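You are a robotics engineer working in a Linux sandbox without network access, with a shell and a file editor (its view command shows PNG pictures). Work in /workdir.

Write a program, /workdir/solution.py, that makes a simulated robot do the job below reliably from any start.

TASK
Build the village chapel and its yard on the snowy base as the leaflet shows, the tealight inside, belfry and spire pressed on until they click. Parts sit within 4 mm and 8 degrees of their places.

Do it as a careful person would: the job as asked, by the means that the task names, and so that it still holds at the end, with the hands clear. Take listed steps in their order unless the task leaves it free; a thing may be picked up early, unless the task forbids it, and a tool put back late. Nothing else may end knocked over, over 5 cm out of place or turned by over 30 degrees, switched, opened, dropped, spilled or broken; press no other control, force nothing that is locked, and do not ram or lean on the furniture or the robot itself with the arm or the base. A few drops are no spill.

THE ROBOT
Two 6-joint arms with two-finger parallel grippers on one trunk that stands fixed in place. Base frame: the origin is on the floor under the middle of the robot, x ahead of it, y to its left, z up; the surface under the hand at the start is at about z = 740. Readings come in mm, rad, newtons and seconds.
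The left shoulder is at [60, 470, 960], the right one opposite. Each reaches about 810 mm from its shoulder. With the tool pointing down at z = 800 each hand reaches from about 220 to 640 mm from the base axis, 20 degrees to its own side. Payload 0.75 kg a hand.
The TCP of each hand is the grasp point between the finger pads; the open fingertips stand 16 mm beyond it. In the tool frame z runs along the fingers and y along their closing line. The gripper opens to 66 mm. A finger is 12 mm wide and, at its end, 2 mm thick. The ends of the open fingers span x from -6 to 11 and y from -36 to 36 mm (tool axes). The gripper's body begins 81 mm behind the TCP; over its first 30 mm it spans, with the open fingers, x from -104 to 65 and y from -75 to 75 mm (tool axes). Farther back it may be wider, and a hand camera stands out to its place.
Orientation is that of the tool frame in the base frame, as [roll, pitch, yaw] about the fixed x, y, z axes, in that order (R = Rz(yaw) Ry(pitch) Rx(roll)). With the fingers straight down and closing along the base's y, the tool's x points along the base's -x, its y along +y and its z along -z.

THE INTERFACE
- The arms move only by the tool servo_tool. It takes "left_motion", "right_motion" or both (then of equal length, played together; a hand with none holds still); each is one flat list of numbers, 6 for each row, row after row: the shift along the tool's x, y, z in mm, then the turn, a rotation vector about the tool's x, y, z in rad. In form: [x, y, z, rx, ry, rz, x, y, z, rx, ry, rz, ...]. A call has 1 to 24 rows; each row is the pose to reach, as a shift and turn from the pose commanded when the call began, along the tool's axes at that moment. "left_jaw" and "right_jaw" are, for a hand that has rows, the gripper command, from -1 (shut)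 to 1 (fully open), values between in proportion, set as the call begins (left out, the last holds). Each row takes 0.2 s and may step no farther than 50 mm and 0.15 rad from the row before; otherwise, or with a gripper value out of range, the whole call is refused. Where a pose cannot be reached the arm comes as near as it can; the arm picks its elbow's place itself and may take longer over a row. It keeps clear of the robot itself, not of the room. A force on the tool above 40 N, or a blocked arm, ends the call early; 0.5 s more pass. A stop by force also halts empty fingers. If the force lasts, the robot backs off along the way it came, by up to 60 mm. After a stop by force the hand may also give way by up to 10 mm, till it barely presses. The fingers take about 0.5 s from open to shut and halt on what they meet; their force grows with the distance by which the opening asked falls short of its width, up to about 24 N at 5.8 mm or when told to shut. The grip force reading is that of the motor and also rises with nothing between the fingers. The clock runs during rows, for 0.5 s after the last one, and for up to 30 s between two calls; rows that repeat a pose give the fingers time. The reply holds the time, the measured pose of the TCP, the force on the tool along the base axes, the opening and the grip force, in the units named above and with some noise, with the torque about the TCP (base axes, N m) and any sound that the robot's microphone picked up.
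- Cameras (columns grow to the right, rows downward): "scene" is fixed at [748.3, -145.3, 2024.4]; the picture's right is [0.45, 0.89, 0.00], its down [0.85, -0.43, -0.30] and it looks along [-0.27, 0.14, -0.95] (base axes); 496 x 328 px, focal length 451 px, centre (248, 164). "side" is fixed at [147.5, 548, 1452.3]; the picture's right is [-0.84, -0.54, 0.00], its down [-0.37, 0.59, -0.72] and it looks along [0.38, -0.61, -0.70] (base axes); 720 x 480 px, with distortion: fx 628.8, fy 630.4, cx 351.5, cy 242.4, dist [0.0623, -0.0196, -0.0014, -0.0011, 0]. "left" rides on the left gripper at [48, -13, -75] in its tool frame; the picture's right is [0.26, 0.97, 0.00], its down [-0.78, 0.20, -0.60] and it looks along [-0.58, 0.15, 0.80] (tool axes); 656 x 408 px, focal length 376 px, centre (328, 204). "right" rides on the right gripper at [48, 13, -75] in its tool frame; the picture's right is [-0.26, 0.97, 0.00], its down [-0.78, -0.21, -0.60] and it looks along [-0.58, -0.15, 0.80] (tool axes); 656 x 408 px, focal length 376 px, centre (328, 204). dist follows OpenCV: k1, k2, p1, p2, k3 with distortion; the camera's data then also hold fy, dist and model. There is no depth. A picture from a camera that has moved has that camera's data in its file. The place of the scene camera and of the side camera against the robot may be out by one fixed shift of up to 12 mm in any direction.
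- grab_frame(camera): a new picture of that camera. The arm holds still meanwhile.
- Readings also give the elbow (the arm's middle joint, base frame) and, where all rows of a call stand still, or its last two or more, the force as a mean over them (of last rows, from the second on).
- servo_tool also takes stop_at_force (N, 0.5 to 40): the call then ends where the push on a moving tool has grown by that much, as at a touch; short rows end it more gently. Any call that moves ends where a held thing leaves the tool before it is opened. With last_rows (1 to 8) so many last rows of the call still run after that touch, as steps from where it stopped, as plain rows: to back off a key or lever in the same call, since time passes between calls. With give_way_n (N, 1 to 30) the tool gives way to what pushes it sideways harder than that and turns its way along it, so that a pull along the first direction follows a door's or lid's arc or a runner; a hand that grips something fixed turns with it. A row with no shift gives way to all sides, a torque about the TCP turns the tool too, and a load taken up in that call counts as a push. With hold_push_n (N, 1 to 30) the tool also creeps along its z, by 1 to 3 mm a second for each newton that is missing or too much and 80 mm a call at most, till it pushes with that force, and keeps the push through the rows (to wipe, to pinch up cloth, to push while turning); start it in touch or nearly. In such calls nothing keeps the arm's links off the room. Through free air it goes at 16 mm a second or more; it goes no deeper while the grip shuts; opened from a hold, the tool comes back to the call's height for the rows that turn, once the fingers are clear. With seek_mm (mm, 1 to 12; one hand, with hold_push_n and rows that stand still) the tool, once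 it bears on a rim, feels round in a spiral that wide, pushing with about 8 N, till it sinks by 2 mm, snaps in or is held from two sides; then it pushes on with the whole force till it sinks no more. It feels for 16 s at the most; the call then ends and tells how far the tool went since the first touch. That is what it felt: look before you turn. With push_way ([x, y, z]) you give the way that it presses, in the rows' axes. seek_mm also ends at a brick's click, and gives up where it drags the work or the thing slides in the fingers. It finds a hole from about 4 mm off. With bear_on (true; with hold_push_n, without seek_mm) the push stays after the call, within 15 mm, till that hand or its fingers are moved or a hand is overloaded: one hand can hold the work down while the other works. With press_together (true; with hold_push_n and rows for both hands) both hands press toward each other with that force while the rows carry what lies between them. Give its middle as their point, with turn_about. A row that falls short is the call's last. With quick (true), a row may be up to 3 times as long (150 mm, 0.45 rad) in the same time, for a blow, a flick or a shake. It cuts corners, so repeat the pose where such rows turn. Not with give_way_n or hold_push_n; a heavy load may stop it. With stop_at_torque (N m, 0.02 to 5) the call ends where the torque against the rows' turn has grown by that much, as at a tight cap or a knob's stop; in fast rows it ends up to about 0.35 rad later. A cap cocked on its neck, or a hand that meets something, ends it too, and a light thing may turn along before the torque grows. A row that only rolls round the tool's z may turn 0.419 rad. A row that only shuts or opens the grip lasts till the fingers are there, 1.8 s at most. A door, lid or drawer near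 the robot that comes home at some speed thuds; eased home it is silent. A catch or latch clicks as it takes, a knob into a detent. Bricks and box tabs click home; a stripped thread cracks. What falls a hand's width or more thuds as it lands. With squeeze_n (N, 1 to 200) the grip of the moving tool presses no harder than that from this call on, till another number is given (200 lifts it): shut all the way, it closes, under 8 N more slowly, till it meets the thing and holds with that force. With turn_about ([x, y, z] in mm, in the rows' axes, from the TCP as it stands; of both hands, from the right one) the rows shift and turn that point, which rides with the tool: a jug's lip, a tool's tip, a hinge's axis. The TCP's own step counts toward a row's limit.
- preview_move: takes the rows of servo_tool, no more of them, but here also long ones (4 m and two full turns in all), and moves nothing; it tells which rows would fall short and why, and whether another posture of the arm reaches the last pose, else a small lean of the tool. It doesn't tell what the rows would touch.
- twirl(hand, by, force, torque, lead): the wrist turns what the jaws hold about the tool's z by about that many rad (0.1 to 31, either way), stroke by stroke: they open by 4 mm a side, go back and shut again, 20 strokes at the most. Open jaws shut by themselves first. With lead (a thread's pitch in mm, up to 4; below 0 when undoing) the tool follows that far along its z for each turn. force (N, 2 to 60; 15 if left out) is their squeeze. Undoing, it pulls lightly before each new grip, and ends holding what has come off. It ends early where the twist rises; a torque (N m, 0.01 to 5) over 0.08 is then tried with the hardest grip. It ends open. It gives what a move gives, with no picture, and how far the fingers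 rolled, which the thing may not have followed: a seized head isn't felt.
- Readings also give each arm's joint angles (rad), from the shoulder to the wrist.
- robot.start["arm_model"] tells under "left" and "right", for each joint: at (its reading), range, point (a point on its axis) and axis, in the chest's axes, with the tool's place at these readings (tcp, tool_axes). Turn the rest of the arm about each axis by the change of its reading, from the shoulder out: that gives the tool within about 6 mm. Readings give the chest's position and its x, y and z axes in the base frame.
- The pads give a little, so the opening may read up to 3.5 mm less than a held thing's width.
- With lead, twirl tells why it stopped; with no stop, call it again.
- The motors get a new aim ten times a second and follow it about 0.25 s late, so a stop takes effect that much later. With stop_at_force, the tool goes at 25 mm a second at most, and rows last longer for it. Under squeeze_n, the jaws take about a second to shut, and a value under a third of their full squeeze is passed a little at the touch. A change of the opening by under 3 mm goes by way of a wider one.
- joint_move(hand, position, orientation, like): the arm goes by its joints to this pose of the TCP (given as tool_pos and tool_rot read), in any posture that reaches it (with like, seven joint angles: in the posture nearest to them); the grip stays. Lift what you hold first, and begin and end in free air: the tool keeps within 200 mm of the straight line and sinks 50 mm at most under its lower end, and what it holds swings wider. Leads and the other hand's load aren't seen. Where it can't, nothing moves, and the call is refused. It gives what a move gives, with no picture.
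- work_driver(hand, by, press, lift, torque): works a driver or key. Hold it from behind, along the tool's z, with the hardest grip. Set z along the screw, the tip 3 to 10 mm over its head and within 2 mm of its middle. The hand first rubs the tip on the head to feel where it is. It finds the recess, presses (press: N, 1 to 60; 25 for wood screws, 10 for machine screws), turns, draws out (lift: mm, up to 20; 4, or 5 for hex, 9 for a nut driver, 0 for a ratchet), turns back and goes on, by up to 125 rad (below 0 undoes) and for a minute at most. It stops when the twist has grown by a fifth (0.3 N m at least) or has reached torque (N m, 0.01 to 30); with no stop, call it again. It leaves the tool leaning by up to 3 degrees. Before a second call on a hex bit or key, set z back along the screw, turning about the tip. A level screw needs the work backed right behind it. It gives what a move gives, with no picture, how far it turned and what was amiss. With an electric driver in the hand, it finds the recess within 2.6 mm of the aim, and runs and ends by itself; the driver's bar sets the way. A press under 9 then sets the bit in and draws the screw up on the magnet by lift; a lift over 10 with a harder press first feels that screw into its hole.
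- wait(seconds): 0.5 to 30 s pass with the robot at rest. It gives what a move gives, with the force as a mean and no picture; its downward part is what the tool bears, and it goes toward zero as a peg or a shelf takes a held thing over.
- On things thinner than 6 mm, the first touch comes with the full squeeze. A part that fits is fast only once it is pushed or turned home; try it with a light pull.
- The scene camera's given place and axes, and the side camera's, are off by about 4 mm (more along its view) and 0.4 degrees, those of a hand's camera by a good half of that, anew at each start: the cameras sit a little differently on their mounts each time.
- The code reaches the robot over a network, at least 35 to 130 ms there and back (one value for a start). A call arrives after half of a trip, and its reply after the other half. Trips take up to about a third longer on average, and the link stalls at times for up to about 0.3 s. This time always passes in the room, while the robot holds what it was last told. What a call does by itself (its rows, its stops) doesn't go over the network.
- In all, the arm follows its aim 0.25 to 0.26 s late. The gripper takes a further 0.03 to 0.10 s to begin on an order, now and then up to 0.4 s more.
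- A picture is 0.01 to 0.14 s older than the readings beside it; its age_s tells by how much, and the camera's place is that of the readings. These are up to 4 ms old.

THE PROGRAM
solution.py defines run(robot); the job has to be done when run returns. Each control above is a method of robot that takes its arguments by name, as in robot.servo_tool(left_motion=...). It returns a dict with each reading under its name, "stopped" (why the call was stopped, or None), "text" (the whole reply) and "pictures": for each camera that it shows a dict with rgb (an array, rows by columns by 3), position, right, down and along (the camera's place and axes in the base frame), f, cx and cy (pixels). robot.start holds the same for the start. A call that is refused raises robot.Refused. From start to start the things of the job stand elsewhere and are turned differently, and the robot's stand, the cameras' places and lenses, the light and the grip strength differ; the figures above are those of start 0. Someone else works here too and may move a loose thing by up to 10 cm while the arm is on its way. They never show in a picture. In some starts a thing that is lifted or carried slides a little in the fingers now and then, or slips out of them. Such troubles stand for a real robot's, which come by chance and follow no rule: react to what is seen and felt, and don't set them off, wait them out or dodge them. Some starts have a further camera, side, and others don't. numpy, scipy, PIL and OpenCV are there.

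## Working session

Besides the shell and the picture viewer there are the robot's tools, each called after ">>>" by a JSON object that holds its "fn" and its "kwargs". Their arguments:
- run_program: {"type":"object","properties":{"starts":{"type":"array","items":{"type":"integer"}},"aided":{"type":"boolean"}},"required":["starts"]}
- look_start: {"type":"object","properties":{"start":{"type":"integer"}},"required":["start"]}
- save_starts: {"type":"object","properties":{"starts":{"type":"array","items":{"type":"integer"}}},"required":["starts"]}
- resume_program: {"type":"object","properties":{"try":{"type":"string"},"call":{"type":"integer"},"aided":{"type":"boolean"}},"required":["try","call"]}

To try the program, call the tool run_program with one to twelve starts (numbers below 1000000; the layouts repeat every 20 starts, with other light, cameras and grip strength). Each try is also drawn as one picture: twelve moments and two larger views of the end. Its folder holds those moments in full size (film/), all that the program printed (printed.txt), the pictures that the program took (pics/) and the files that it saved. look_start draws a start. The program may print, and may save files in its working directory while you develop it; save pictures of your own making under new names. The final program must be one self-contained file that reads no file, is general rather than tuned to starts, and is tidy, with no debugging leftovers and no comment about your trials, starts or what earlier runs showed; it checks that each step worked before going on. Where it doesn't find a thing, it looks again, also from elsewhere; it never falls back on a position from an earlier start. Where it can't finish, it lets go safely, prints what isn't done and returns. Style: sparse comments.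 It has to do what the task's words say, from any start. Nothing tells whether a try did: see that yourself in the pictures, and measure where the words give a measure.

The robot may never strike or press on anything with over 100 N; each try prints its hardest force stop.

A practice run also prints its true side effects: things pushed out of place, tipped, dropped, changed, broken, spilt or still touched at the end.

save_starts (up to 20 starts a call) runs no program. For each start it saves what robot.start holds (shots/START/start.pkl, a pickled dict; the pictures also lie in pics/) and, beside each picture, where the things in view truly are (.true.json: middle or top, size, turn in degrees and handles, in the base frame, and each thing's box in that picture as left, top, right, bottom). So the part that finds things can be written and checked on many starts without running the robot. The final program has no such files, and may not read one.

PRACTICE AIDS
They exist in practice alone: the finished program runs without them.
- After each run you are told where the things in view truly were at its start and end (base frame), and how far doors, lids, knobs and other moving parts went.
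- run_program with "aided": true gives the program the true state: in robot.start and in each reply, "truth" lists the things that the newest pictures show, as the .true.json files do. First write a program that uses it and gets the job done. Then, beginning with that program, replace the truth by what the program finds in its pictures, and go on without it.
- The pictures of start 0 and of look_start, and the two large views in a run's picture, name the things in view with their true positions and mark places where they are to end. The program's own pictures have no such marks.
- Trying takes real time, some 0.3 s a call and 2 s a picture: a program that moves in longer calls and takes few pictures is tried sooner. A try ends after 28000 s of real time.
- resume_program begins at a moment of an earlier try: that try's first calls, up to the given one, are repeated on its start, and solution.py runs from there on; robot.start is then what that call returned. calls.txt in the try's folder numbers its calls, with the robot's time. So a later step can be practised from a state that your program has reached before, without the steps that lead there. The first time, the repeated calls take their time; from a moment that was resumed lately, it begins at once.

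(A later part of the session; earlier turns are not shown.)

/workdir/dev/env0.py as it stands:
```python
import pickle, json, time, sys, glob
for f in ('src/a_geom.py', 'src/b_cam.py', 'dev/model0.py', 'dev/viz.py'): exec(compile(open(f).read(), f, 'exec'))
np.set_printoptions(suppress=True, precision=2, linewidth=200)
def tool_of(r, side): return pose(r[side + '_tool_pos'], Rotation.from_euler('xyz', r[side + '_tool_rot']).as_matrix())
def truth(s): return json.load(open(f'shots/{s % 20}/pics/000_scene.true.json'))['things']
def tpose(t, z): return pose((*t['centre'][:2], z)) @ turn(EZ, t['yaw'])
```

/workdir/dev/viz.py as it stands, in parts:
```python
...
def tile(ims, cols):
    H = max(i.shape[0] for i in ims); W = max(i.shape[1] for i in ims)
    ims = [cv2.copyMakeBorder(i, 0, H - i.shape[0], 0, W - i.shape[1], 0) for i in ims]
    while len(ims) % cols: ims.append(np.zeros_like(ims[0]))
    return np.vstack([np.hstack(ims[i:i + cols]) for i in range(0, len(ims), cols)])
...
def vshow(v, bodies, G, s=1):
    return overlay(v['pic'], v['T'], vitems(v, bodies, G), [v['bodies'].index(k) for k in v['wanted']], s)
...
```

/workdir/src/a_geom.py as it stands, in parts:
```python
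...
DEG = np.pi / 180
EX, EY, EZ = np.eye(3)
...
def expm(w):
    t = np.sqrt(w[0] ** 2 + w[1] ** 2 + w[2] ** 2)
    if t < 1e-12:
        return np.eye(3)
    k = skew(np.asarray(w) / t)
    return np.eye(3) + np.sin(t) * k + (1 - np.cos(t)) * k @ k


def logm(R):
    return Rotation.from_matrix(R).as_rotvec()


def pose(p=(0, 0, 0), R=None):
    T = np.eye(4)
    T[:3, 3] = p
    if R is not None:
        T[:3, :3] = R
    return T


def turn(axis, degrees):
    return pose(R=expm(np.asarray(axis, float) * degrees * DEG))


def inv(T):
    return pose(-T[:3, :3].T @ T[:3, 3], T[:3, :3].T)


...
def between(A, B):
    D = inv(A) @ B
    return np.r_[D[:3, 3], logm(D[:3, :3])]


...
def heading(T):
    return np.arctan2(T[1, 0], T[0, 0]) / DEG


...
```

View /workdir/view/g2.png

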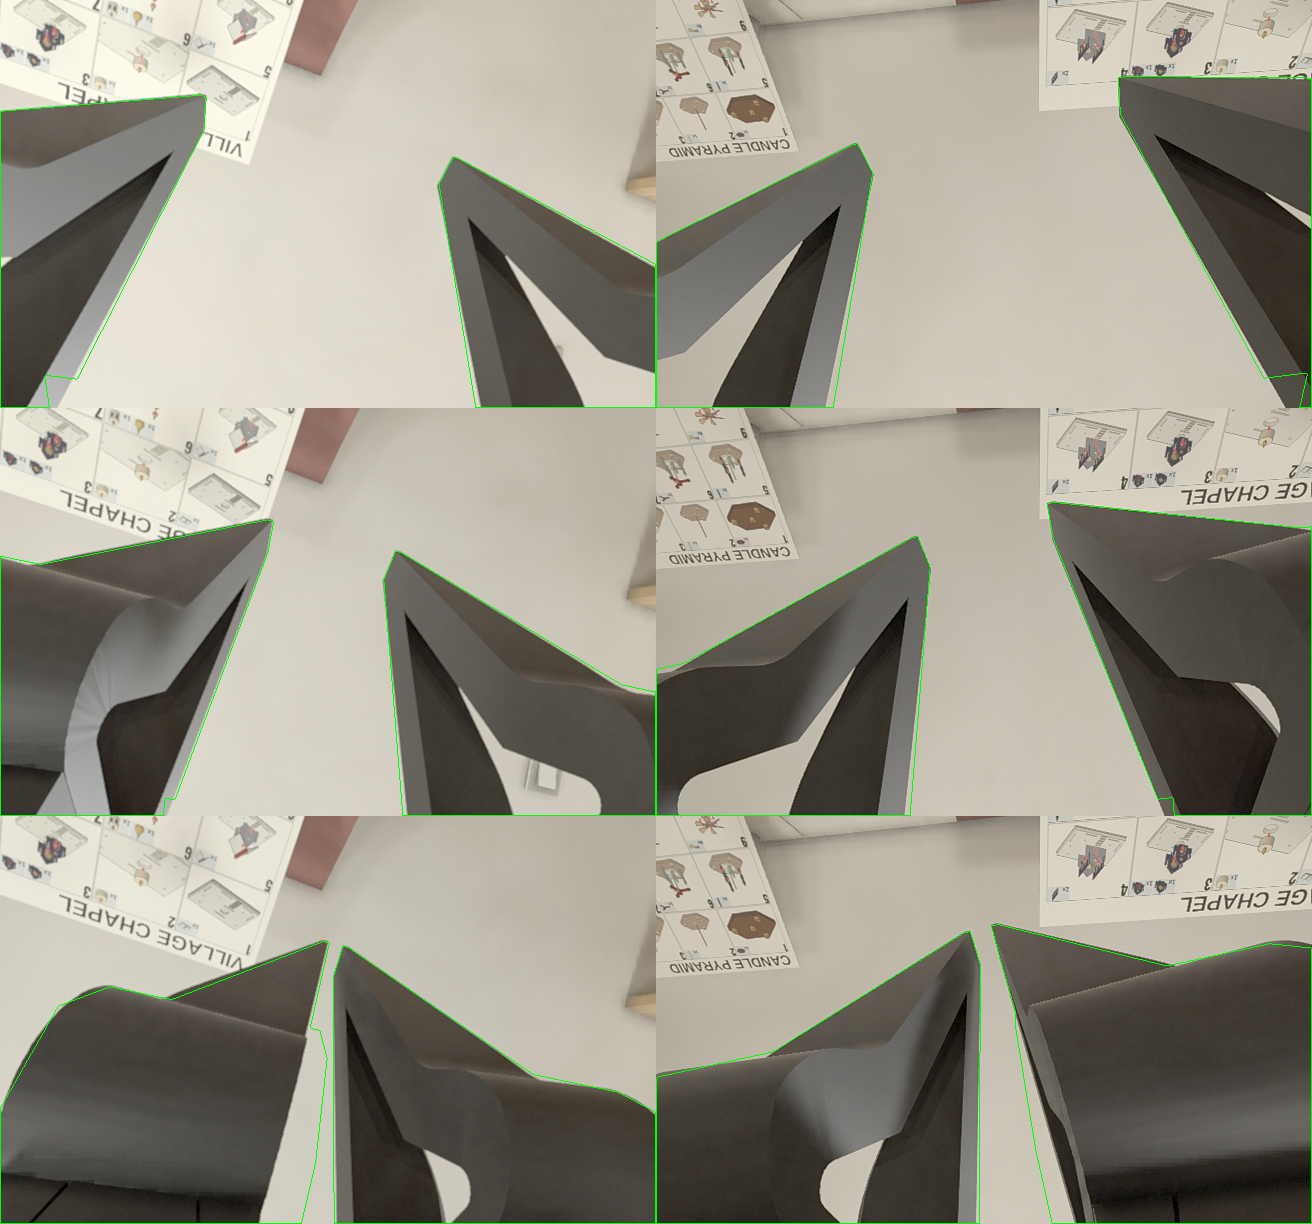

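```bash
cd /workdir; cat > /tmp/a.py <<'E'
exec(open('dev/env0.py').read())
for s in (0,3,7,19):
    st=pickle.load(open(f'shots/{s}/start.pkl','rb'))
    print({k:v for k,v in st.items() if k in('left_tool_pos','left_tool_rot','left_joint angles','chest position','chest axes','left_torque','left_wrist_force')})
print(st.keys()); print(st['arm_model']['right']); print(st['pictures']['right'].keys()); print(st['text'][:1500])
E
python /tmp/a.py; cat runs/005_start19/calls.txt | head -5
```

```text
{'left_tool_pos': [267.3, 113.3, 1080.6], 'left_tool_rot': [3.133, -0.005, -3.142], 'left_wrist_force': [0.5, -0.1, -1.1], 'left_torque': [0.03, 0.02, -0.01], 'left_joint angles': [1.044, 0.197, 0.0, 1.248, 0.002, 1.707, 1.044], 'chest position': [-0.1, -0.2, 960.0], 'chest axes': [[1.0, 0.0, 0.0], [0.0, 1.0, 0.0], [0.0, 0.0, 1.0]]}
{'left_tool_pos': [351.3, 227.7, 1052.3], 'left_tool_rot': [3.133, -0.007, 3.14], 'left_wrist_force': [-0.1, 0.0, 0.0], 'left_torque': [0.0, -0.02, 0.01], 'left_joint angles': [0.695, 0.072, 0.0, 1.508, 0.0, 1.573, 0.693], 'chest position': [-0.0, -0.0, 960.2], 'chest axes': [[1.0, 0.0, 0.0], [0.0, 1.0, 0.0], [0.0, 0.0, 1.0]]}
{'left_tool_pos': [311.5, 169.7, 1077.7], 'left_tool_rot': [3.131, -0.007, 3.141], 'left_wrist_force': [-0.2, 0.3, 0.5], 'left_torque': [0.03, 0.04, 0.01], 'left_joint angles': [0.874, 0.122, 0.0, 1.36, -0.002, 1.674, 0.873], 'chest position': [-0.0, -0.1, 960.2], 'chest axes': [[1.0, 0.0004, 0.0], [-0.0004, 1.0, 0.0], [0.0, 0.0, 1.0]]}
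{'left_tool_pos': [322.1, 148.5, 1052.4], 'left_tool_rot': [3.133, -0.005, 3.141], 'left_wrist_force': [0.3, 0.8, 0.1], 'left_torque': [0.03, 0.03, 0.02], 'left_joint angles': [0.888, 0.197, 0.0, 1.34, -0.002, 1.614, 0.887], 'chest position': [0.2, -0.0, 960.1], 'chest axes': [[1.0, 0.0004, 0.0], [-0.0004, 1.0, 0.0], [0.0, 0.0, 1.0]]}
dict_keys(['stopped', 'text', 'time', 'left_tool_pos', 'left_tool_rot', 'left_wrist_force', 'left_torque', 'left_finger_gap', 'left_grip_force', 'left_joint angles', 'left_elbow', 'right_tool_pos', 'right_tool_rot', 'right_wrist_force', 'right_torque', 'right_finger_gap', 'right_grip_force', 'right_joint angles', 'right_elbow', 'chest position', 'chest axes', 'pictures', 'arm_model'])
{'at': [0.89762, 0.25395, 0.0, 1.25315, 0.0014, 1.64375, 0.89343], 'range': [[-3.05433, 3.05433], [-1.81514, 1.22173], [0.0, 0.0], [0.03491, 3.10669], [-3.05433, 3.05433], [-1.8326, 2.19911], [-3.05433, 3.05433]], 'point': [[60.0, -470.0, -48.1], [60.0, -470.0, 0.0], [60.0, -470.0, 0.0], [142.9, -366.0, 275.4], [267.4, -210.0, 288.2], [329.6, -131.9, 294.5], [328.9, -132.6, 189.8]], 'axis': [[0.0, 0.0, 1.0], [-0.7818, 0.6235, 0.0], [0.0, 0.0, 0.0], [-0.7818, 0.6235, 0.0], [0.6222, 0.7803, 0.0637], [-0.7819, 0.6234, 0.0013], [-0.0068, -0.0064, -1.0]], 'slides': [False, False, False, False, False, False, False], 'tcp': [328.3, -133.2, 94.8], 'tool_axes': [[-1.0, -0.0036, 0.0061], [-0.0036, 1.0, -0.0064], [-0.006, -0.0064, -1.0]]}
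dict_keys(['position', 'right', 'down', 'along', 'f', 'cx', 'cy', 'age_s', 'rgb'])
time: 0.0
left_tool_pos: [322.1, 148.5, 1052.4]
left_tool_rot: [3.133, -0.005, 3.141]
left_wrist_force: [0.3, 0.8, 0.1]
left_torque: [0.03, 0.03, 0.02]
left_finger_gap: 65.8
left_grip_force: 0.1
left_joint angles: [0.888, 0.197, 0.0, 1.34, -0.002, 1.614, 0.887]
left_elbow: [135.6, 380.1, 1241.8]
right_tool_pos: [328.4, -133.2, 1054.6]
right_tool_rot: [-3.135, -0.006, -3.138]
right_wrist_force: [0.0, 0.0, 0.2]
right_torque: [-0.02, 0.01, -0.02]
right_finger_gap: 65.9
right_grip_force: 0.1
right_joint angles: [0.897, 0.253, 0.0, 1.253, 0.002, 1.644, 0.894]
right_elbow: [145.6, -366.1, 1234.8]
chest position: [0.2, -0.0, 960.1]
chest axes: [[1.0, 0.0004, 0.0], [-0.0004, 1.0, 0.0], [0.0, 0.0, 1.0]]
1 1.8 s servo_tool
2 3.7 s servo_tool
3 7.9 s servo_tool
4 8.0 s grab_frame
5 13.4 s servo_tool
```

```bash
cd /workdir; cat > src/d_kin.py <<'E'


# ---------------------------------------------------------------- arm geometry

SIDES = ("left", "right")
LINKS = np.array([[0, 0, 0], [0, 0, 0], [59.55, 0, 300], [0, 0, 200], [0, 0, 100], [0, 0, 0]])
UPPER, FORE, HAND = np.hypot(59.55, 300), 300.0, 200.0
ELBOW = np.arctan2(59.55, 300)
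Q_LOW = np.array([-2.9, -1.7, ELBOW + 0.02, -2.95, -1.75, -2.95])
Q_HIGH = np.array([2.9, 1.19, 2.9, 2.95, 2.1, 2.95])


class Chain:
    """The six joints of one arm."""

    def __init__(self, side):
        self.sign = -1 if side == "left" else 1
        self.shoulder = np.array([60.0, -470.0 * self.sign, 960.0])
        self.axes = np.array([EZ * self.sign, EY, EY, EZ * self.sign, EY, EZ * self.sign])

    def joints(self, q):
        """Tool pose, and a point and the direction of each joint's axis."""
        R, p = np.eye(3), self.shoulder
        points, axes = np.empty((6, 3)), np.empty((6, 3))
        for i, axis in enumerate(self.axes):
            points[i] = p = p + R @ LINKS[i]
            axes[i] = R @ axis
            c, s = np.cos(q[i]), np.sin(q[i]) * axis.sum()
            R = R @ np.array([[c, -s, 0], [s, c, 0], [0, 0, 1]] if axis[2] else [[c, 0, s], [0, 1, 0], [-s, 0, c]])
        return pose(p + HAND * R[:, 2], R), points, axes

    def tool(self, q):
        return self.joints(q)[0]

    def jacobian(self, q):
        """Shift and turn of the tool, along its own axes, for each joint."""
        T, points, axes = self.joints(q)
        return np.vstack([(np.cross(axes, T[:3, 3] - points) @ T[:3, :3]).T, (axes @ T[:3, :3]).T])

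    def solve(self, T, near=None):
        """Elbow-up joint angles for a tool pose, or None."""
        w = T[:3, 3] - HAND * T[:3, 2] - self.shoulder
        bend = (w @ w - UPPER ** 2 - FORE ** 2) / (2 * UPPER * FORE)
        if abs(bend) >= 1:
            return None
        bend, swing = np.arccos(bend), np.arctan2(w[1], w[0])
        lift = np.arctan2(np.hypot(w[0], w[1]), w[2]) - np.arctan2(FORE * np.sin(bend), UPPER + FORE * np.cos(bend))
        M = (expm((0, 0, swing)) @ expm((0, lift + bend, 0))).T @ T[:3, :3]
        near = np.array([0, 0, 0, 0, 1, 0]) if near is None else near
        options = []
        for s in (1, -1):
            q = np.array([swing, lift - ELBOW, bend + ELBOW, np.arctan2(s * M[1, 2], s * M[0, 2]),
                          s * np.arccos(np.clip(M[2, 2], -1, 1)), np.arctan2(s * M[2, 1], -s * M[2, 0])])
            q[[0, 3, 5]] *= self.sign
            options.append(q)
        q = min(options, key=lambda q: abs(q - near)[3:5].sum())
        return q if ((q > Q_LOW) & (q < Q_HIGH)).all() else None

    def read(self, reading, side):
        """Joint angles from a reading, refined by its tool pose."""
        q = np.delete(reading[side + "_joint angles"], 2)
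        T = pose(reading[side + "_tool_pos"], Rotation.from_euler("xyz", reading[side + "_tool_rot"]).as_matrix())
        scale = np.array([1 / 0.13] * 3 + [1 / 0.0008] * 3)
        J = self.jacobian(q) * scale[:, None]
        return q + np.linalg.solve(J.T @ J + np.eye(6) / 0.0006 ** 2, J.T @ (between(self.tool(q), T) * scale))
E
cat > dev/e1.py <<'E'
import pickle
class A:
    def __init__(s, robot, side):
        s.robot, s.side, s.K = robot, side, Chain(side)
        s.c = s.K.read(robot.start, side); s.log = []
    def rows(s, qs, tag='', **kw):
        for k in range(0, len(qs), 24):
            T = s.K.tool(s.c)
            r = s.robot.servo_tool(**{s.side + '_motion': [float(x) for q in qs[k:k + 24] for x in between(T, s.K.tool(q))]}, **kw)
            s.c = qs[k:k + 24][-1]
            if r['stopped']: print(tag, r['stopped'])
        s.note(r, tag); return r
    def note(s, r, tag):
        s.q = s.K.read(r, s.side); s.r = r
        s.log.append((tag, s.c.copy(), s.q, np.r_[r[s.side + '_wrist_force'], r[s.side + '_torque']], r['time']))
    def go(s, q, tag='go', **kw):
        n = int(max(abs(q - s.c) / [.05, .05, .06, .06, .06, .06])) + 1
        return s.rows([s.c + (q - s.c) * (i + 1) / n for i in range(n)], tag, **kw)
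def tilted(K, p, tilt, yaw=0):
    a = np.arctan2(p[1] - K.shoulder[1], p[0] - 60) / DEG
    return pose(p) @ turn(EZ, a) @ turn(EY, -tilt) @ turn(EZ, yaw) @ turn(EY, 180)
def run(robot):
    L, R = A(robot, 'left'), A(robot, 'right')
    R.go(R.K.solve(pose((300, -400, 1050)) @ turn(EY, 180)))
    for name, p, tilt in (('far', (560, 0, 900), 50), ('mid', (440, 60, 900), 15), ('near', (330, 200, 900), 0)):
        q0 = L.K.solve(tilted(L.K, p, tilt, 30)); print(q0)
        L.go(q0)
        w = np.array([.35, 1, -.7, .5, .5, .5])
        for a in list(range(0, 13)) + list(range(12, -13, -1)) + list(range(-12, 1)):
            L.rows([q0 + a * .005 * w], name)
        for k in range(3): L.note(robot.wait(seconds=2), name + 'wait')
    pickle.dump(L.log, open('out.pkl', 'wb'))
E
cat src/a_geom.py src/d_kin.py dev/e1.py > solution.py
```

```text
(no output)
```

>>> {"fn": "run_program", "kwargs": {"starts": [0]}}

```text
start 0: the program ran to its end; ended at 165 s after 166 calls; force stops 0; side effects: none; picture: runs/007_start0/film.png
truly, at the start (base frame, mm): snowy base middle [546.0, -9.0, 750.0], turned -91.0 degrees; battery tealight middle [302.0, -249.0, 761.0], turned -97.0 degrees; door gable middle [563.0, 200.0, 804.0], turned -90.0 degrees; window gable middle [602.0, 200.0, 804.0], turned -90.0 degrees; chapel wall middle [485.0, 199.0, 778.0], turned -90.0 degrees; chapel wall middle [524.0, 199.0, 778.0], turned -90.0 degrees; snowy roof middle [549.0, -228.0, 784.0], turned -96.0 degrees; picket fence middle [329.0, 198.0, 766.0], turned -90.0 degrees; picket fence middle [368.0, 198.0, 766.0], turned -90.0 degrees; picket fence middle [407.0, 198.0, 766.0], turned -90.0 degrees; picket fence middle [446.0, 199.0, 766.0], turned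 -90.0 degrees; snowman middle [330.0, 57.0, 776.0], turned -77.0 degrees; brush tree middle [343.0, -1.0, 781.0], turned -77.0 degrees; brush tree middle [357.0, -60.0, 781.0], turned -77.0 degrees; street lantern middle [370.0, -118.0, 790.0], turned -77.0 degrees; tall brush tree middle [384.0, -177.0, 796.0], turned -77.0 degrees
truly, at the end (base frame, mm): snowy base middle [546.0, -9.0, 750.0], turned -91.0 degrees; battery tealight middle [302.0, -249.0, 761.0], turned -97.0 degrees; door gable middle [563.0, 200.0, 804.0], turned -90.0 degrees; window gable middle [602.0, 200.0, 804.0], turned -90.0 degrees; chapel wall middle [485.0, 199.0, 778.0], turned -90.0 degrees; chapel wall middle [524.0, 199.0, 778.0], turned -90.0 degrees; snowy roof middle [549.0, -228.0, 784.0], turned -96.0 degrees; picket fence middle [329.0, 198.0, 766.0], turned -90.0 degrees; picket fence middle [368.0, 198.0, 766.0], turned -90.0 degrees; picket fence middle [407.0, 198.0, 766.0], turned -90.0 degrees; picket fence middle [446.0, 199.0, 766.0], turned -90.0 degrees; snowman middle [330.0, 57.0, 776.0], turned -77.0 degrees; brush tree middle [343.0, -1.0, 781.0], turned -77.0 degrees; brush tree middle [357.0, -60.0, 781.0], turned -77.0 degrees; street lantern middle [370.0, -118.0, 790.0], turned -77.0 degrees; tall brush tree middle [384.0, -177.0, 796.0], turned -77.0 degrees
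[ 7.54480184e-01  7.71981213e-01  1.15589530e+00 -7.59774179e-16
  3.41051517e-01  5.23598776e-01]
[ 8.23354609e-01  5.99255496e-01  1.24477360e+00 -3.70296443e-17
  1.03576417e+00  5.23598776e-01]
[ 7.85398163e-01  1.99162969e-01  1.86579397e+00 -6.95531870e-17
  1.07663571e+00  5.23598776e-01]
```

```bash
cd /workdir; python -c "import matplotlib" ; cat > dev/plot.py <<'E'
def plot(series, W=420, H=300, title=''):
    im=np.full((H,W,3),255,np.uint8)
    X=np.concatenate([s[0] for s in series]); Y=np.concatenate([s[1] for s in series])
    x0,x1,y0,y1=X.min(),X.max()+1e-9,Y.min(),Y.max()+1e-9
    f=lambda x,y:np.c_[40+(np.array(x)-x0)/(x1-x0)*(W-50),H-20-(np.array(y)-y0)/(y1-y0)*(H-40)].round().astype(np.int32)
    for v in np.linspace(y0,y1,5): p=f([x0,x1],[v,v]); cv2.line(im,p[0],p[1],(220,220,220)); cv2.putText(im,f'{v:.1f}',(0,p[0,1]+4),0,.35,(0,0,0))
    for v in np.linspace(x0,x1,5): p=f([v,v],[y0,y1]); cv2.line(im,p[0],p[1],(220,220,220)); cv2.putText(im,f'{v:.1f}',(p[0,0]-14,H-5),0,.35,(0,0,0))
    for s,c in zip(series,[(200,0,0),(0,140,0),(0,0,220),(0,150,200),(160,0,160),(0,0,0)]*3):
        p=f(*s); cv2.polylines(im,[p],False,c,1,cv2.LINE_AA)
        for u in p: cv2.circle(im,u,1,c,-1)
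    cv2.putText(im,title,(50,14),0,.45,(0,0,0)); return im
E
cat > /tmp/a.py <<'E'
exec(open('dev/env0.py').read()); exec(open('src/d_kin.py').read()); exec(open('dev/plot.py').read())
log=pickle.load(open('runs/007_start0/out.pkl','rb')); K=Chain('left')
ims=[]
for j in range(6):
    S=[]
    for n in('far','mid','near'):
        L=[l for l in log if l[0].startswith(n)]
        S.append((np.arange(len(L)),np.array([(l[1][j]-l[2][j])*1000 for l in L])))
    ims.append(plot(S,title=f'J{j+1} cmd-q'))
for j in range(6):
    S=[]
    for n in('far','mid','near'):
        L=[l for l in log if l[0].startswith(n)]
        S.append((np.array([(l[1][j]-L[0][1][j])*1000 for l in L]),np.array([(l[2][j]-L[0][1][j])*1000 for l in L])))
    ims.append(plot(S,title=f'J{j+1} q vs cmd'))
for j in range(6):
    S=[]
    for n in('far','mid','near'):
        L=[l for l in log if l[0].startswith(n)]; tau=[]
        for l in L:
            T=K.tool(l[2]); J=K.jacobian(l[2]); R=T[:3,:3]
            tau.append((J[:3].T@(R.T@l[3][:3])/1000+J[3:].T@(R.T@l[3][3:]))[j])
        e=np.array([(l[1][j]-l[2][j]) for l in L]); S.append((e*1000,np.array(tau))); print(j+1,n,np.polyfit(e,tau,1),end=' | ')
    print()
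    ims.append(plot(S,title=f'J{j+1} tau vs cmd-q'))
cv2.imwrite('view/p.png',tile(ims,3))
E
python /tmp/a.py
```

```text
1 far [-48.33  -0.11] | 1 mid [-32.34  -0.03] | 1 near [-18.09  -0.03] | 
2 far [-17.57   0.01] | 2 mid [5.9  0.38] | 2 near [2.73 0.21] | 
3 far [-99.12   0.64] | 3 mid [-152.26    0.6 ] | 3 near [-155.87    0.21] | 
4 far [-1.32 -0.02] | 4 mid [-7.94 -0.05] | 4 near [-18.4   -0.11] | 
5 far [72.86  0.68] | 5 mid [103.33   0.41] | 5 near [101.54   0.12] | 
6 far [-0.95  0.01] | 6 mid [-3.15  0.  ] | 6 near [-2.77  0.01] | Traceback (most recent call last):
  File "<string>", line 1, in <module>
    import matplotlib
ModuleNotFoundError: No module named 'matplotlib'
```

View /workdir/view/p.png

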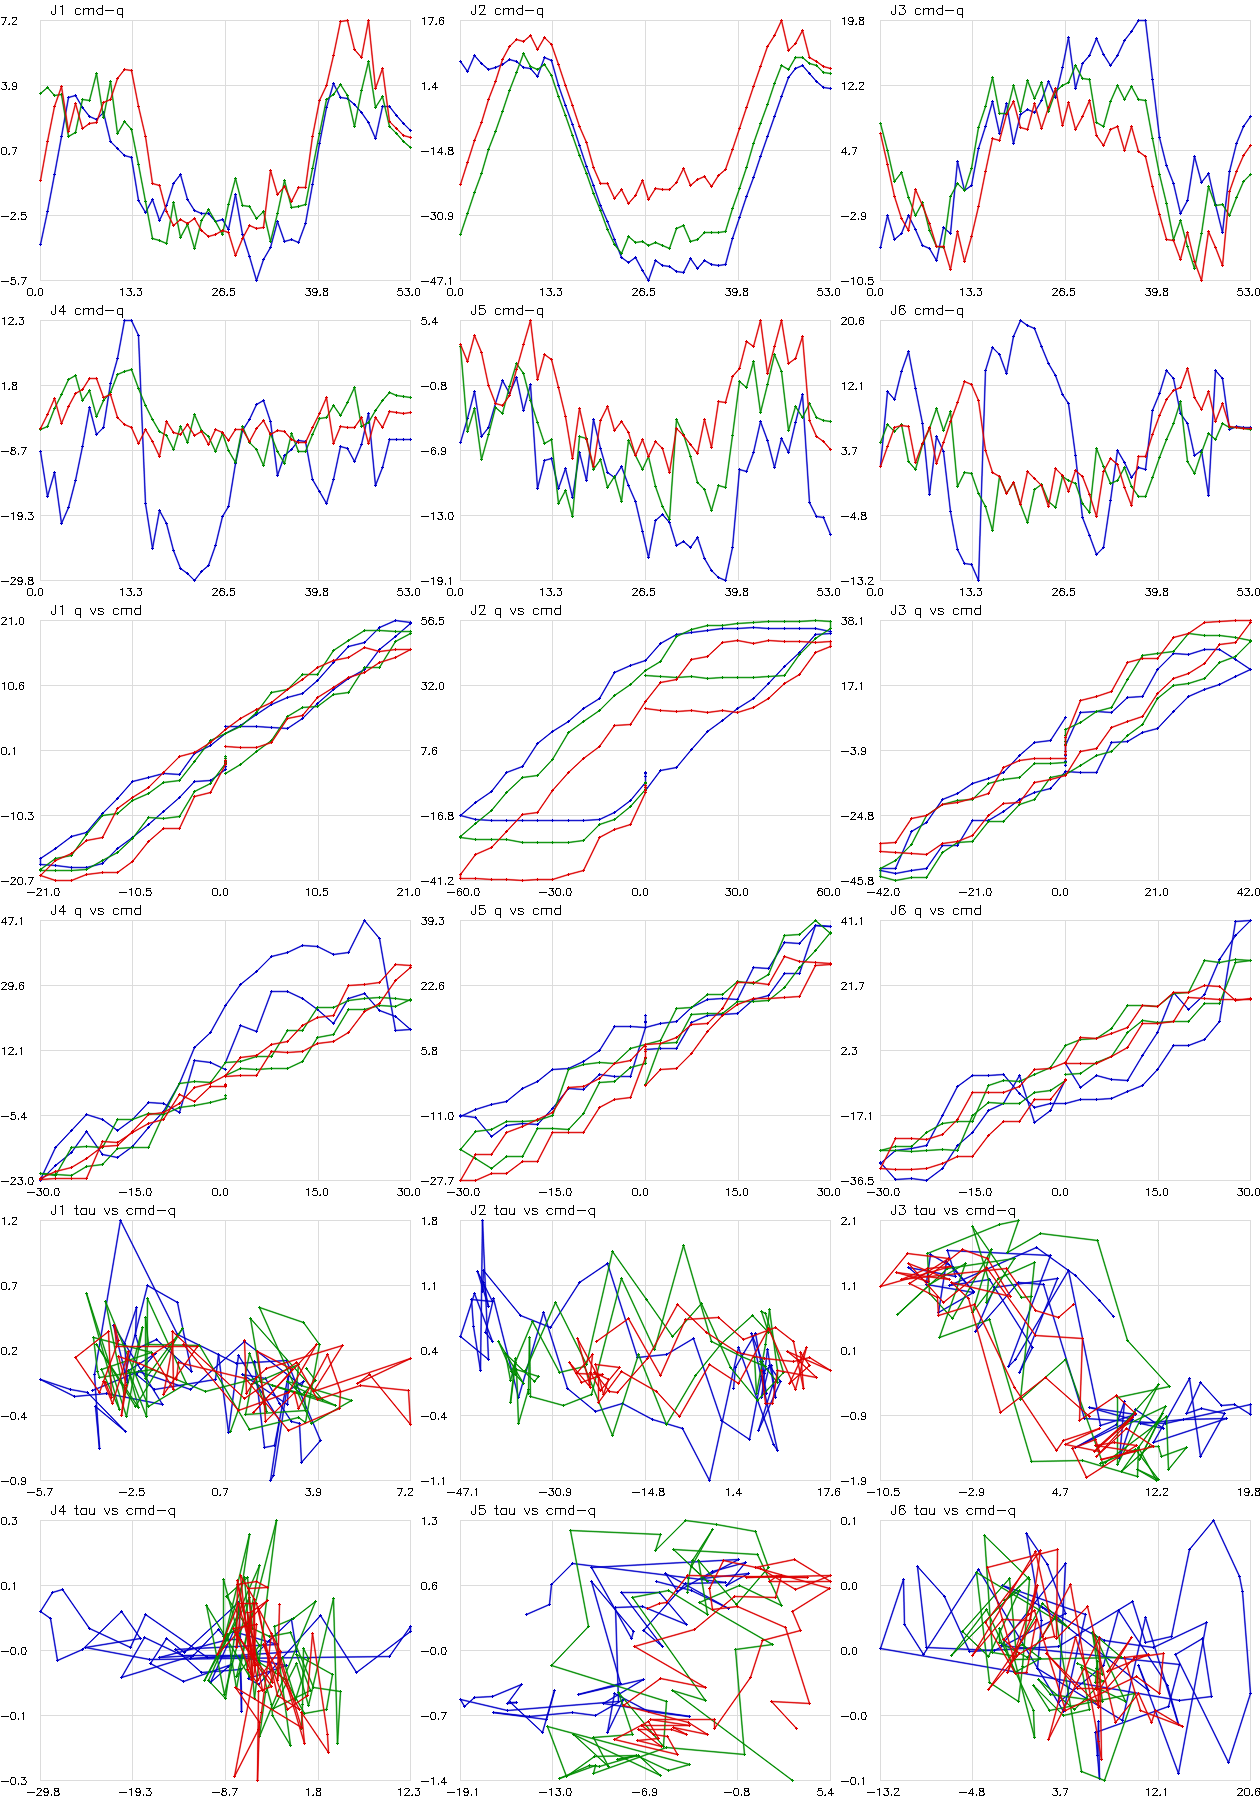

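```bash
cd /workdir; python - <<'E'
s=open('dev/e1.py').read()
open('dev/eA.py','w').write(s.split('def run')[0])
open('dev/e2.py','w').write('''def run(robot):
    L, R = A(robot, 'left'), A(robot, 'right')
    R.go(R.K.solve(pose((300, -400, 1050)) @ turn(EY, 180)))
    q0 = L.K.solve(tilted(L.K, (480, 40, 900), 25, 30))
    L.go(q0)
    for k in range(20): L.rows([q0], 'still')
    for k in range(15): L.note(robot.wait(seconds=2), 'wait')
    for k in range(40): L.rows([q0 + np.array([1, 0, 0, 0, 0, 0]) * .0004 * k], 'j1')
    q1 = L.c
    for k in range(40): L.rows([q1 + np.array([0, 0, -1, 0, 0, 0]) * .001 * k], 'j3')
    q1 = L.c
    for k in range(20): L.rows([q1 + np.array([0, 0, -1, 0, 0, 0]) * .001 * k] * 6, 'j3long')
    pickle.dump(L.log, open('out.pkl', 'wb'))
''')
E
cat src/a_geom.py src/d_kin.py dev/eA.py dev/e2.py > solution.py
```

```text
(no output)
```

>>> {"fn": "run_program", "kwargs": {"starts": [0]}}

```text
start 0: the program ran to its end; ended at 166 s after 137 calls; force stops 0; side effects: none; picture: runs/008_start0/film.png
truly, at the start (base frame, mm): snowy base middle [546.0, -9.0, 750.0], turned -91.0 degrees; battery tealight middle [302.0, -249.0, 761.0], turned -97.0 degrees; door gable middle [563.0, 200.0, 804.0], turned -90.0 degrees; window gable middle [602.0, 200.0, 804.0], turned -90.0 degrees; chapel wall middle [485.0, 199.0, 778.0], turned -90.0 degrees; chapel wall middle [524.0, 199.0, 778.0], turned -90.0 degrees; snowy roof middle [549.0, -228.0, 784.0], turned -96.0 degrees; picket fence middle [329.0, 198.0, 766.0], turned -90.0 degrees; picket fence middle [368.0, 198.0, 766.0], turned -90.0 degrees; picket fence middle [407.0, 198.0, 766.0], turned -90.0 degrees; picket fence middle [446.0, 199.0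, 766.0], turned -90.0 degrees; snowman middle [330.0, 57.0, 776.0], turned -77.0 degrees; brush tree middle [343.0, -1.0, 781.0], turned -77.0 degrees; brush tree middle [357.0, -60.0, 781.0], turned -77.0 degrees; street lantern middle [370.0, -118.0, 790.0], turned -77.0 degrees; tall brush tree middle [384.0, -177.0, 796.0], turned -77.0 degrees
truly, at the end (base frame, mm): snowy base middle [546.0, -9.0, 750.0], turned -91.0 degrees; battery tealight middle [302.0, -249.0, 761.0], turned -97.0 degrees; door gable middle [563.0, 200.0, 804.0], turned -90.0 degrees; window gable middle [602.0, 200.0, 804.0], turned -90.0 degrees; chapel wall middle [485.0, 199.0, 778.0], turned -90.0 degrees; chapel wall middle [524.0, 199.0, 778.0], turned -90.0 degrees; snowy roof middle [549.0, -228.0, 784.0], turned -96.0 degrees; picket fence middle [329.0, 198.0, 766.0], turned -90.0 degrees; picket fence middle [368.0, 198.0, 766.0], turned -90.0 degrees; picket fence middle [407.0, 198.0, 766.0], turned -90.0 degrees; picket fence middle [446.0, 199.0, 766.0], turned -90.0 degrees; snowman middle [330.0, 57.0, 776.0], turned -77.0 degrees; brush tree middle [343.0, -1.0, 781.0], turned -77.0 degrees; brush tree middle [357.0, -60.0, 781.0], turned -77.0 degrees; street lantern middle [370.0, -118.0, 790.0], turned -77.0 degrees; tall brush tree middle [384.0, -177.0, 796.0], turned -77.0 degrees
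```

```bash
cd /workdir; cat > /tmp/a.py <<'E'
exec(open('dev/env0.py').read()); exec(open('src/d_kin.py').read()); exec(open('dev/plot.py').read())
L=pickle.load(open('runs/008_start0/out.pkl','rb')); K=Chain('left')
ims=[]; n=np.arange(len(L))
for j in range(6):
    ims.append(plot([(n,np.array([(l[1][j]-L[0][1][j])*1000 for l in L])),(n,np.array([(l[2][j]-L[0][1][j])*1000 for l in L]))],W=620,title=f'J{j+1} cmd,q'))
cv2.imwrite('view/p.png',tile(ims,2))
E
python /tmp/a.py
```

```text
(no output)
```

View /workdir/view/p.png

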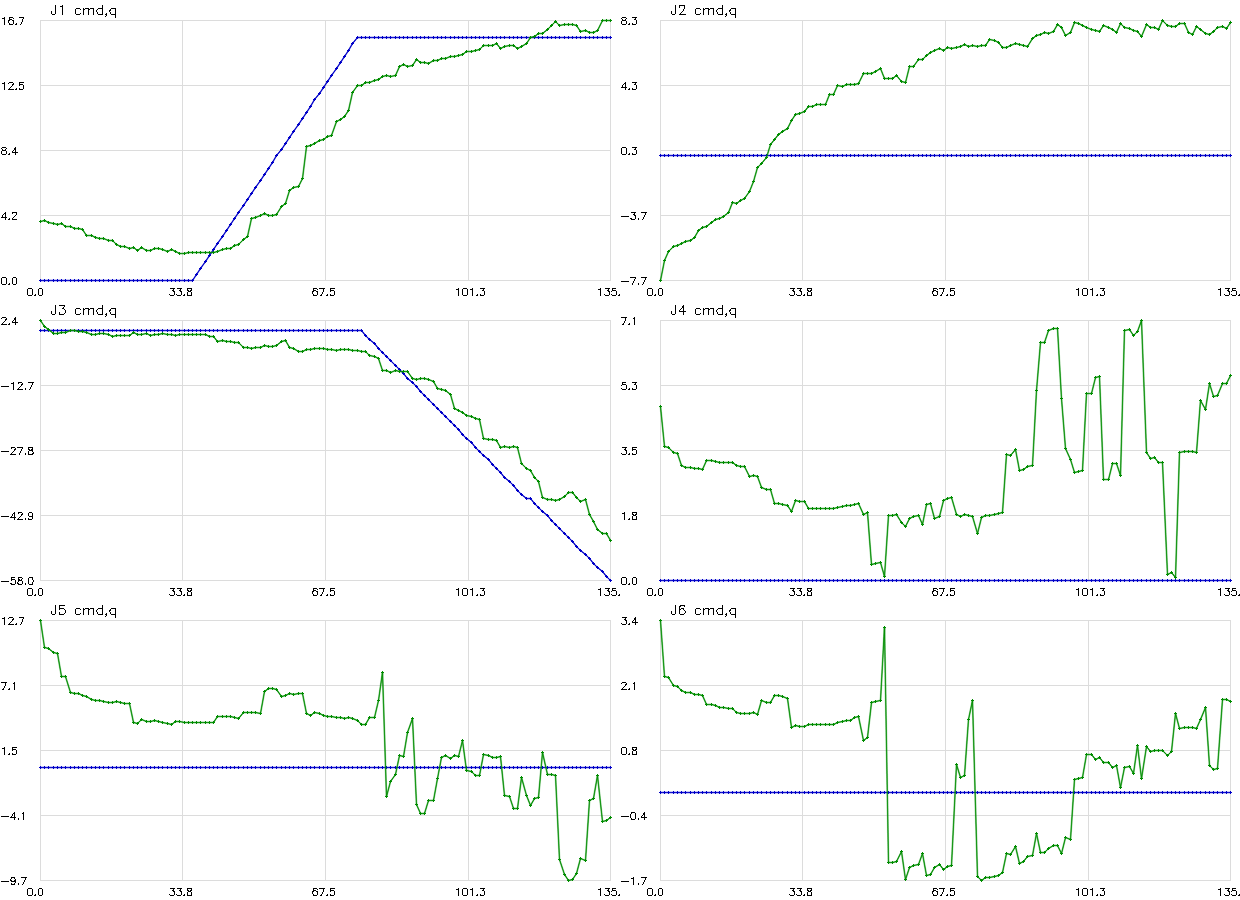

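```bash
cd /workdir; cat > /tmp/a.py <<'E'
exec(open('dev/env0.py').read()); exec(open('src/d_kin.py').read()); exec(open('dev/plot.py').read())
L=pickle.load(open('runs/008_start0/out.pkl','rb'))[36:]; K=Chain('left')
ims=[]; n=np.arange(len(L))
C=[K.tool(l[1]) for l in L]; Q=[K.tool(l[2]) for l in L]
for j in range(3):
    ims.append(plot([(n,np.array([q[j,3]-c[j,3] for c,q in zip(C,Q)]))],W=620,H=220,title=f'pos err {j}'))
    ims.append(plot([(n,np.array([1000*logm(q[:3,:3]@c[:3,:3].T)[j] for c,q in zip(C,Q)]))],W=620,H=220,title=f'rot err {j}'))
log=pickle.load(open('runs/007_start0/out.pkl','rb'))
for name in('mid','near'):
    L=[l for l in log if l[0]==name]; a=np.array(list(range(0, 13)) + list(range(12, -13, -1)) + list(range(-12, 1)))
    for j in(0,2,4):
        e=np.array([(l[2][j]-l[1][j])*1000 for l in L])
        ims.append(plot([(a[:13],e[:13]),(a[13:38],e[13:38]),(a[38:],e[38:])],W=620,H=200,title=f'{name} J{j+1} q-cmd vs a'))
cv2.imwrite('view/p.png',tile(ims,2))
E
python /tmp/a.py
```

```text
(no output)
```

View /workdir/view/p.png

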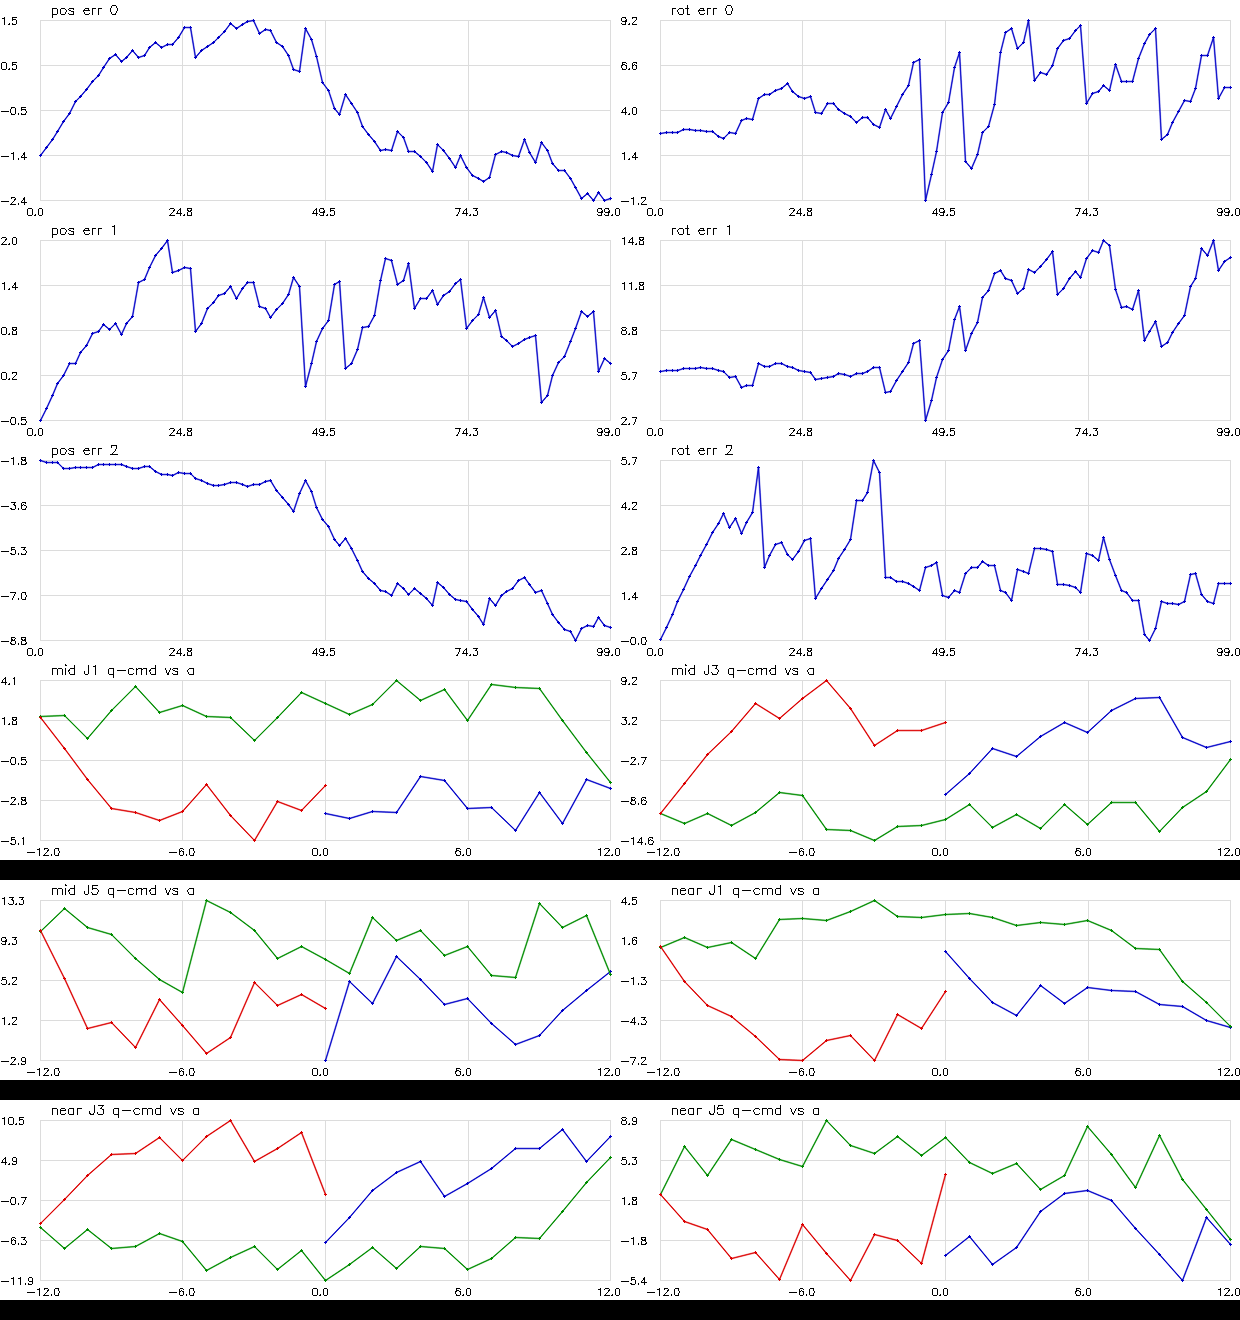

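```bash
cd /workdir; cat > /tmp/a.py <<'E'
exec(open('dev/env0.py').read())
views,bodies,G=pickle.load(open('dev/ba2.pkl','rb'))
print(', '.join(f'{k}={v:.2f}' for k,v in G.items()))
for k,b in bodies.items(): print(k,b['shape'],b['T'][:3,3],round(heading(b['T']),2),end=' | ')
R=bodies['rack']['T']; S=bodies['strip']['T']
print()
for k,b in bodies.items():
    if b['shape'] in('fence','wall','door','window'): print(k,(inv(R)@b['T'])[:3,3],end=' ')
    if b['shape'] in('snowman','tree','tall','lantern'): print(k,(inv(S)@b['T'])[:3,3],end=' ')
print()
print(truth(19)[1],truth(19)[2],truth(19)[6],truth(19)[7],truth(19)[11],sep='\n')
ims=[vshow(v,bodies,G) for v in views if v['tag'] in('small_-90_50_180','fence_135_40_150','snowman_180_35_180','gable_135_45_200','roof_180_50_200','lantern_180_35_200')]
cv2.imwrite('view/p.png',tile(ims,2))
E
python /tmp/a.py
```

```text
bw=250.00, bd=190.00, cu=-20.00, gv0=-12.00, gv1=62.00, tv=25.00, tr=18.30, gsw=50.60, gsd=5.60, fsw=56.60, fsd=4.60, hr=3.10, f0u=-113.00, f0v=-42.00, f1u=-72.00, f1v=-82.00, f2u=40.00, f2v=-82.00, f3u=113.00, f3v=-42.00, h0u=-106.00, h0v=65.00, h1u=96.00, h1v=16.00, h2u=80.00, h2v=68.00, h3u=-72.00, h3v=-46.00, h4u=50.00, h4v=-40.00, su=-20.00, sv=-31.00, sp=18.00, sw=26.00, sd=14.00, plinth=-14.69, rw=116.22, r0=-154.43, r1=155.91, stw=40.43, stl=280.00, ws=37.12, wsw=6.29, wsh=33.06, wx=16.08, wy0=13.79, wy1=46.33, wr=9.69, wt=2.19, ga=115.85, gs=65.57, gsl=42.59, gw=6.31, tab=10.00, dy1=61.00, dr=15.24, dt=3.39, oy=80.84, orr=10.27, py=60.70, pr=19.20, fp=12.00, fw=7.80, fs=39.66, fr0=27.08, fr1=30.62, fb=12.99, ra=60.01, rx=60.62, rt=4.86, rgw=7.68, rgt=76.25, rgb=61.60, pgr=3.72, pgh=12.57, pgt=2.85, pgc=2.57, th=23.72, tf0=2.39, tf1=4.39, tfh=29.24, br=14.03, bh=32.14, sr=15.70, sh=11.67, sr1=5.75, sh1=28.89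, sh2=53.87, sr2=0.56, lf=6.37, lfh=15.91, lfh1=23.36, lp=2.36, lg0=64.11, lgr0=6.57, lgr1=8.38, lg1=77.87, lcr=8.45, nb=13.38, nbz=23.62, nh=9.49, nhz=42.33, nbr=8.73, nbh=49.41, nbh1=50.61, nhr=5.70, nsz=35.73, nsr=8.85, t0=24.65, t1=17.10, tk=7.33, tr0=15.81, tr1=1.90, u0=21.18, ur0=18.90, ur1=2.32, peg=2.75
base base [524. -17. 760.] -90.0 | tea tea [ 367.88 -200.05  740.  ] -100.0 | door door [545.64 201.   746.24] -93.2 | window window [584.64 198.86 746.16] -93.37 | wall0 wall [467.73 205.44 745.94] -93.24 | wall1 wall [506.83 203.23 745.98] -93.25 | roof roof [ 564.8  -238.01  740.  ] -93.45 | fence0 fence [311.69 214.3  746.22] -93.07 | fence1 fence [350.66 212.03 746.21] -93.19 | fence2 fence [389.71 209.85 746.24] -93.14 | fence3 fence [428.73 207.61 746.28] -93.09 | snowman snowman [293.84  92.5  746.18] -87.0 | tree0 tree [296.66  32.48 746.24] -87.0 | tree1 tree [299.47 -27.51 746.24] -87.0 | lantern lantern [302.03 -87.22 746.38] -87.0 | tall tall [ 304.81 -148.07  746.27] -87.0 | rack rack [447.53 206.51 756.52] -93.28 | strip strip [299.39 -27.39 756.53] -87.37 | spire spire [ 393.36 -256.89  740.  ] -0.0 | belfry belfry [ 388.04 -148.68  740.  ] 0.0 | 
door [ -0.11  98.26 -10.29] window [ -0.2  137.32 -10.37] wall0 [ -0.09  20.23 -10.58] wall1 [ -0.12  59.38 -10.54] fence0 [  -0.   -136.06  -10.31] fence1 [  0.04 -97.03 -10.32] fence2 [ -0.02 -57.92 -10.28] fence3 [ -0.02 -18.84 -10.25] snowman [-120.02   -0.04  -10.35] tree0 [-59.93   0.02 -10.29] tree1 [  0.13   0.08 -10.29] lantern [ 59.89  -0.11 -10.15] tall [120.81  -0.13 -10.26] 
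{'name': 'battery tealight', 'centre': [368.0, -200.0, 761.0], 'size': [36.0, 36.0, 42.0], 'yaw': -100.0, 'tilt': 0, 'foot_top_z': [740.0, 782.0]}
{'name': 'door gable', 'centre': [545.0, 201.0, 804.0], 'size': [100.0, 8.0, 115.0], 'yaw': -93.0, 'tilt': 0, 'foot_top_z': [746.0, 862.0], 'box': [220, 100, 249, 133]}
{'name': 'snowy roof', 'centre': [565.0, -238.0, 784.0], 'size': [128.0, 112.0, 89.0], 'yaw': -93.0, 'tilt': 0, 'foot_top_z': [740.0, 829.0], 'box': [353, 185, 406, 250]}
{'name': 'picket fence', 'centre': [311.0, 214.0, 766.0], 'size': [56.0, 4.0, 40.0], 'yaw': -93.0, 'tilt': 0, 'foot_top_z': [746.0, 786.0], 'box': [163, 170, 181, 188]}
{'name': 'snowman', 'centre': [293.0, 92.0, 776.0], 'size': [26.0, 26.0, 60.0], 'yaw': -87.0, 'tilt': 0, 'foot_top_z': [746.0, 807.0], 'box': [198, 207, 209, 219]}
```

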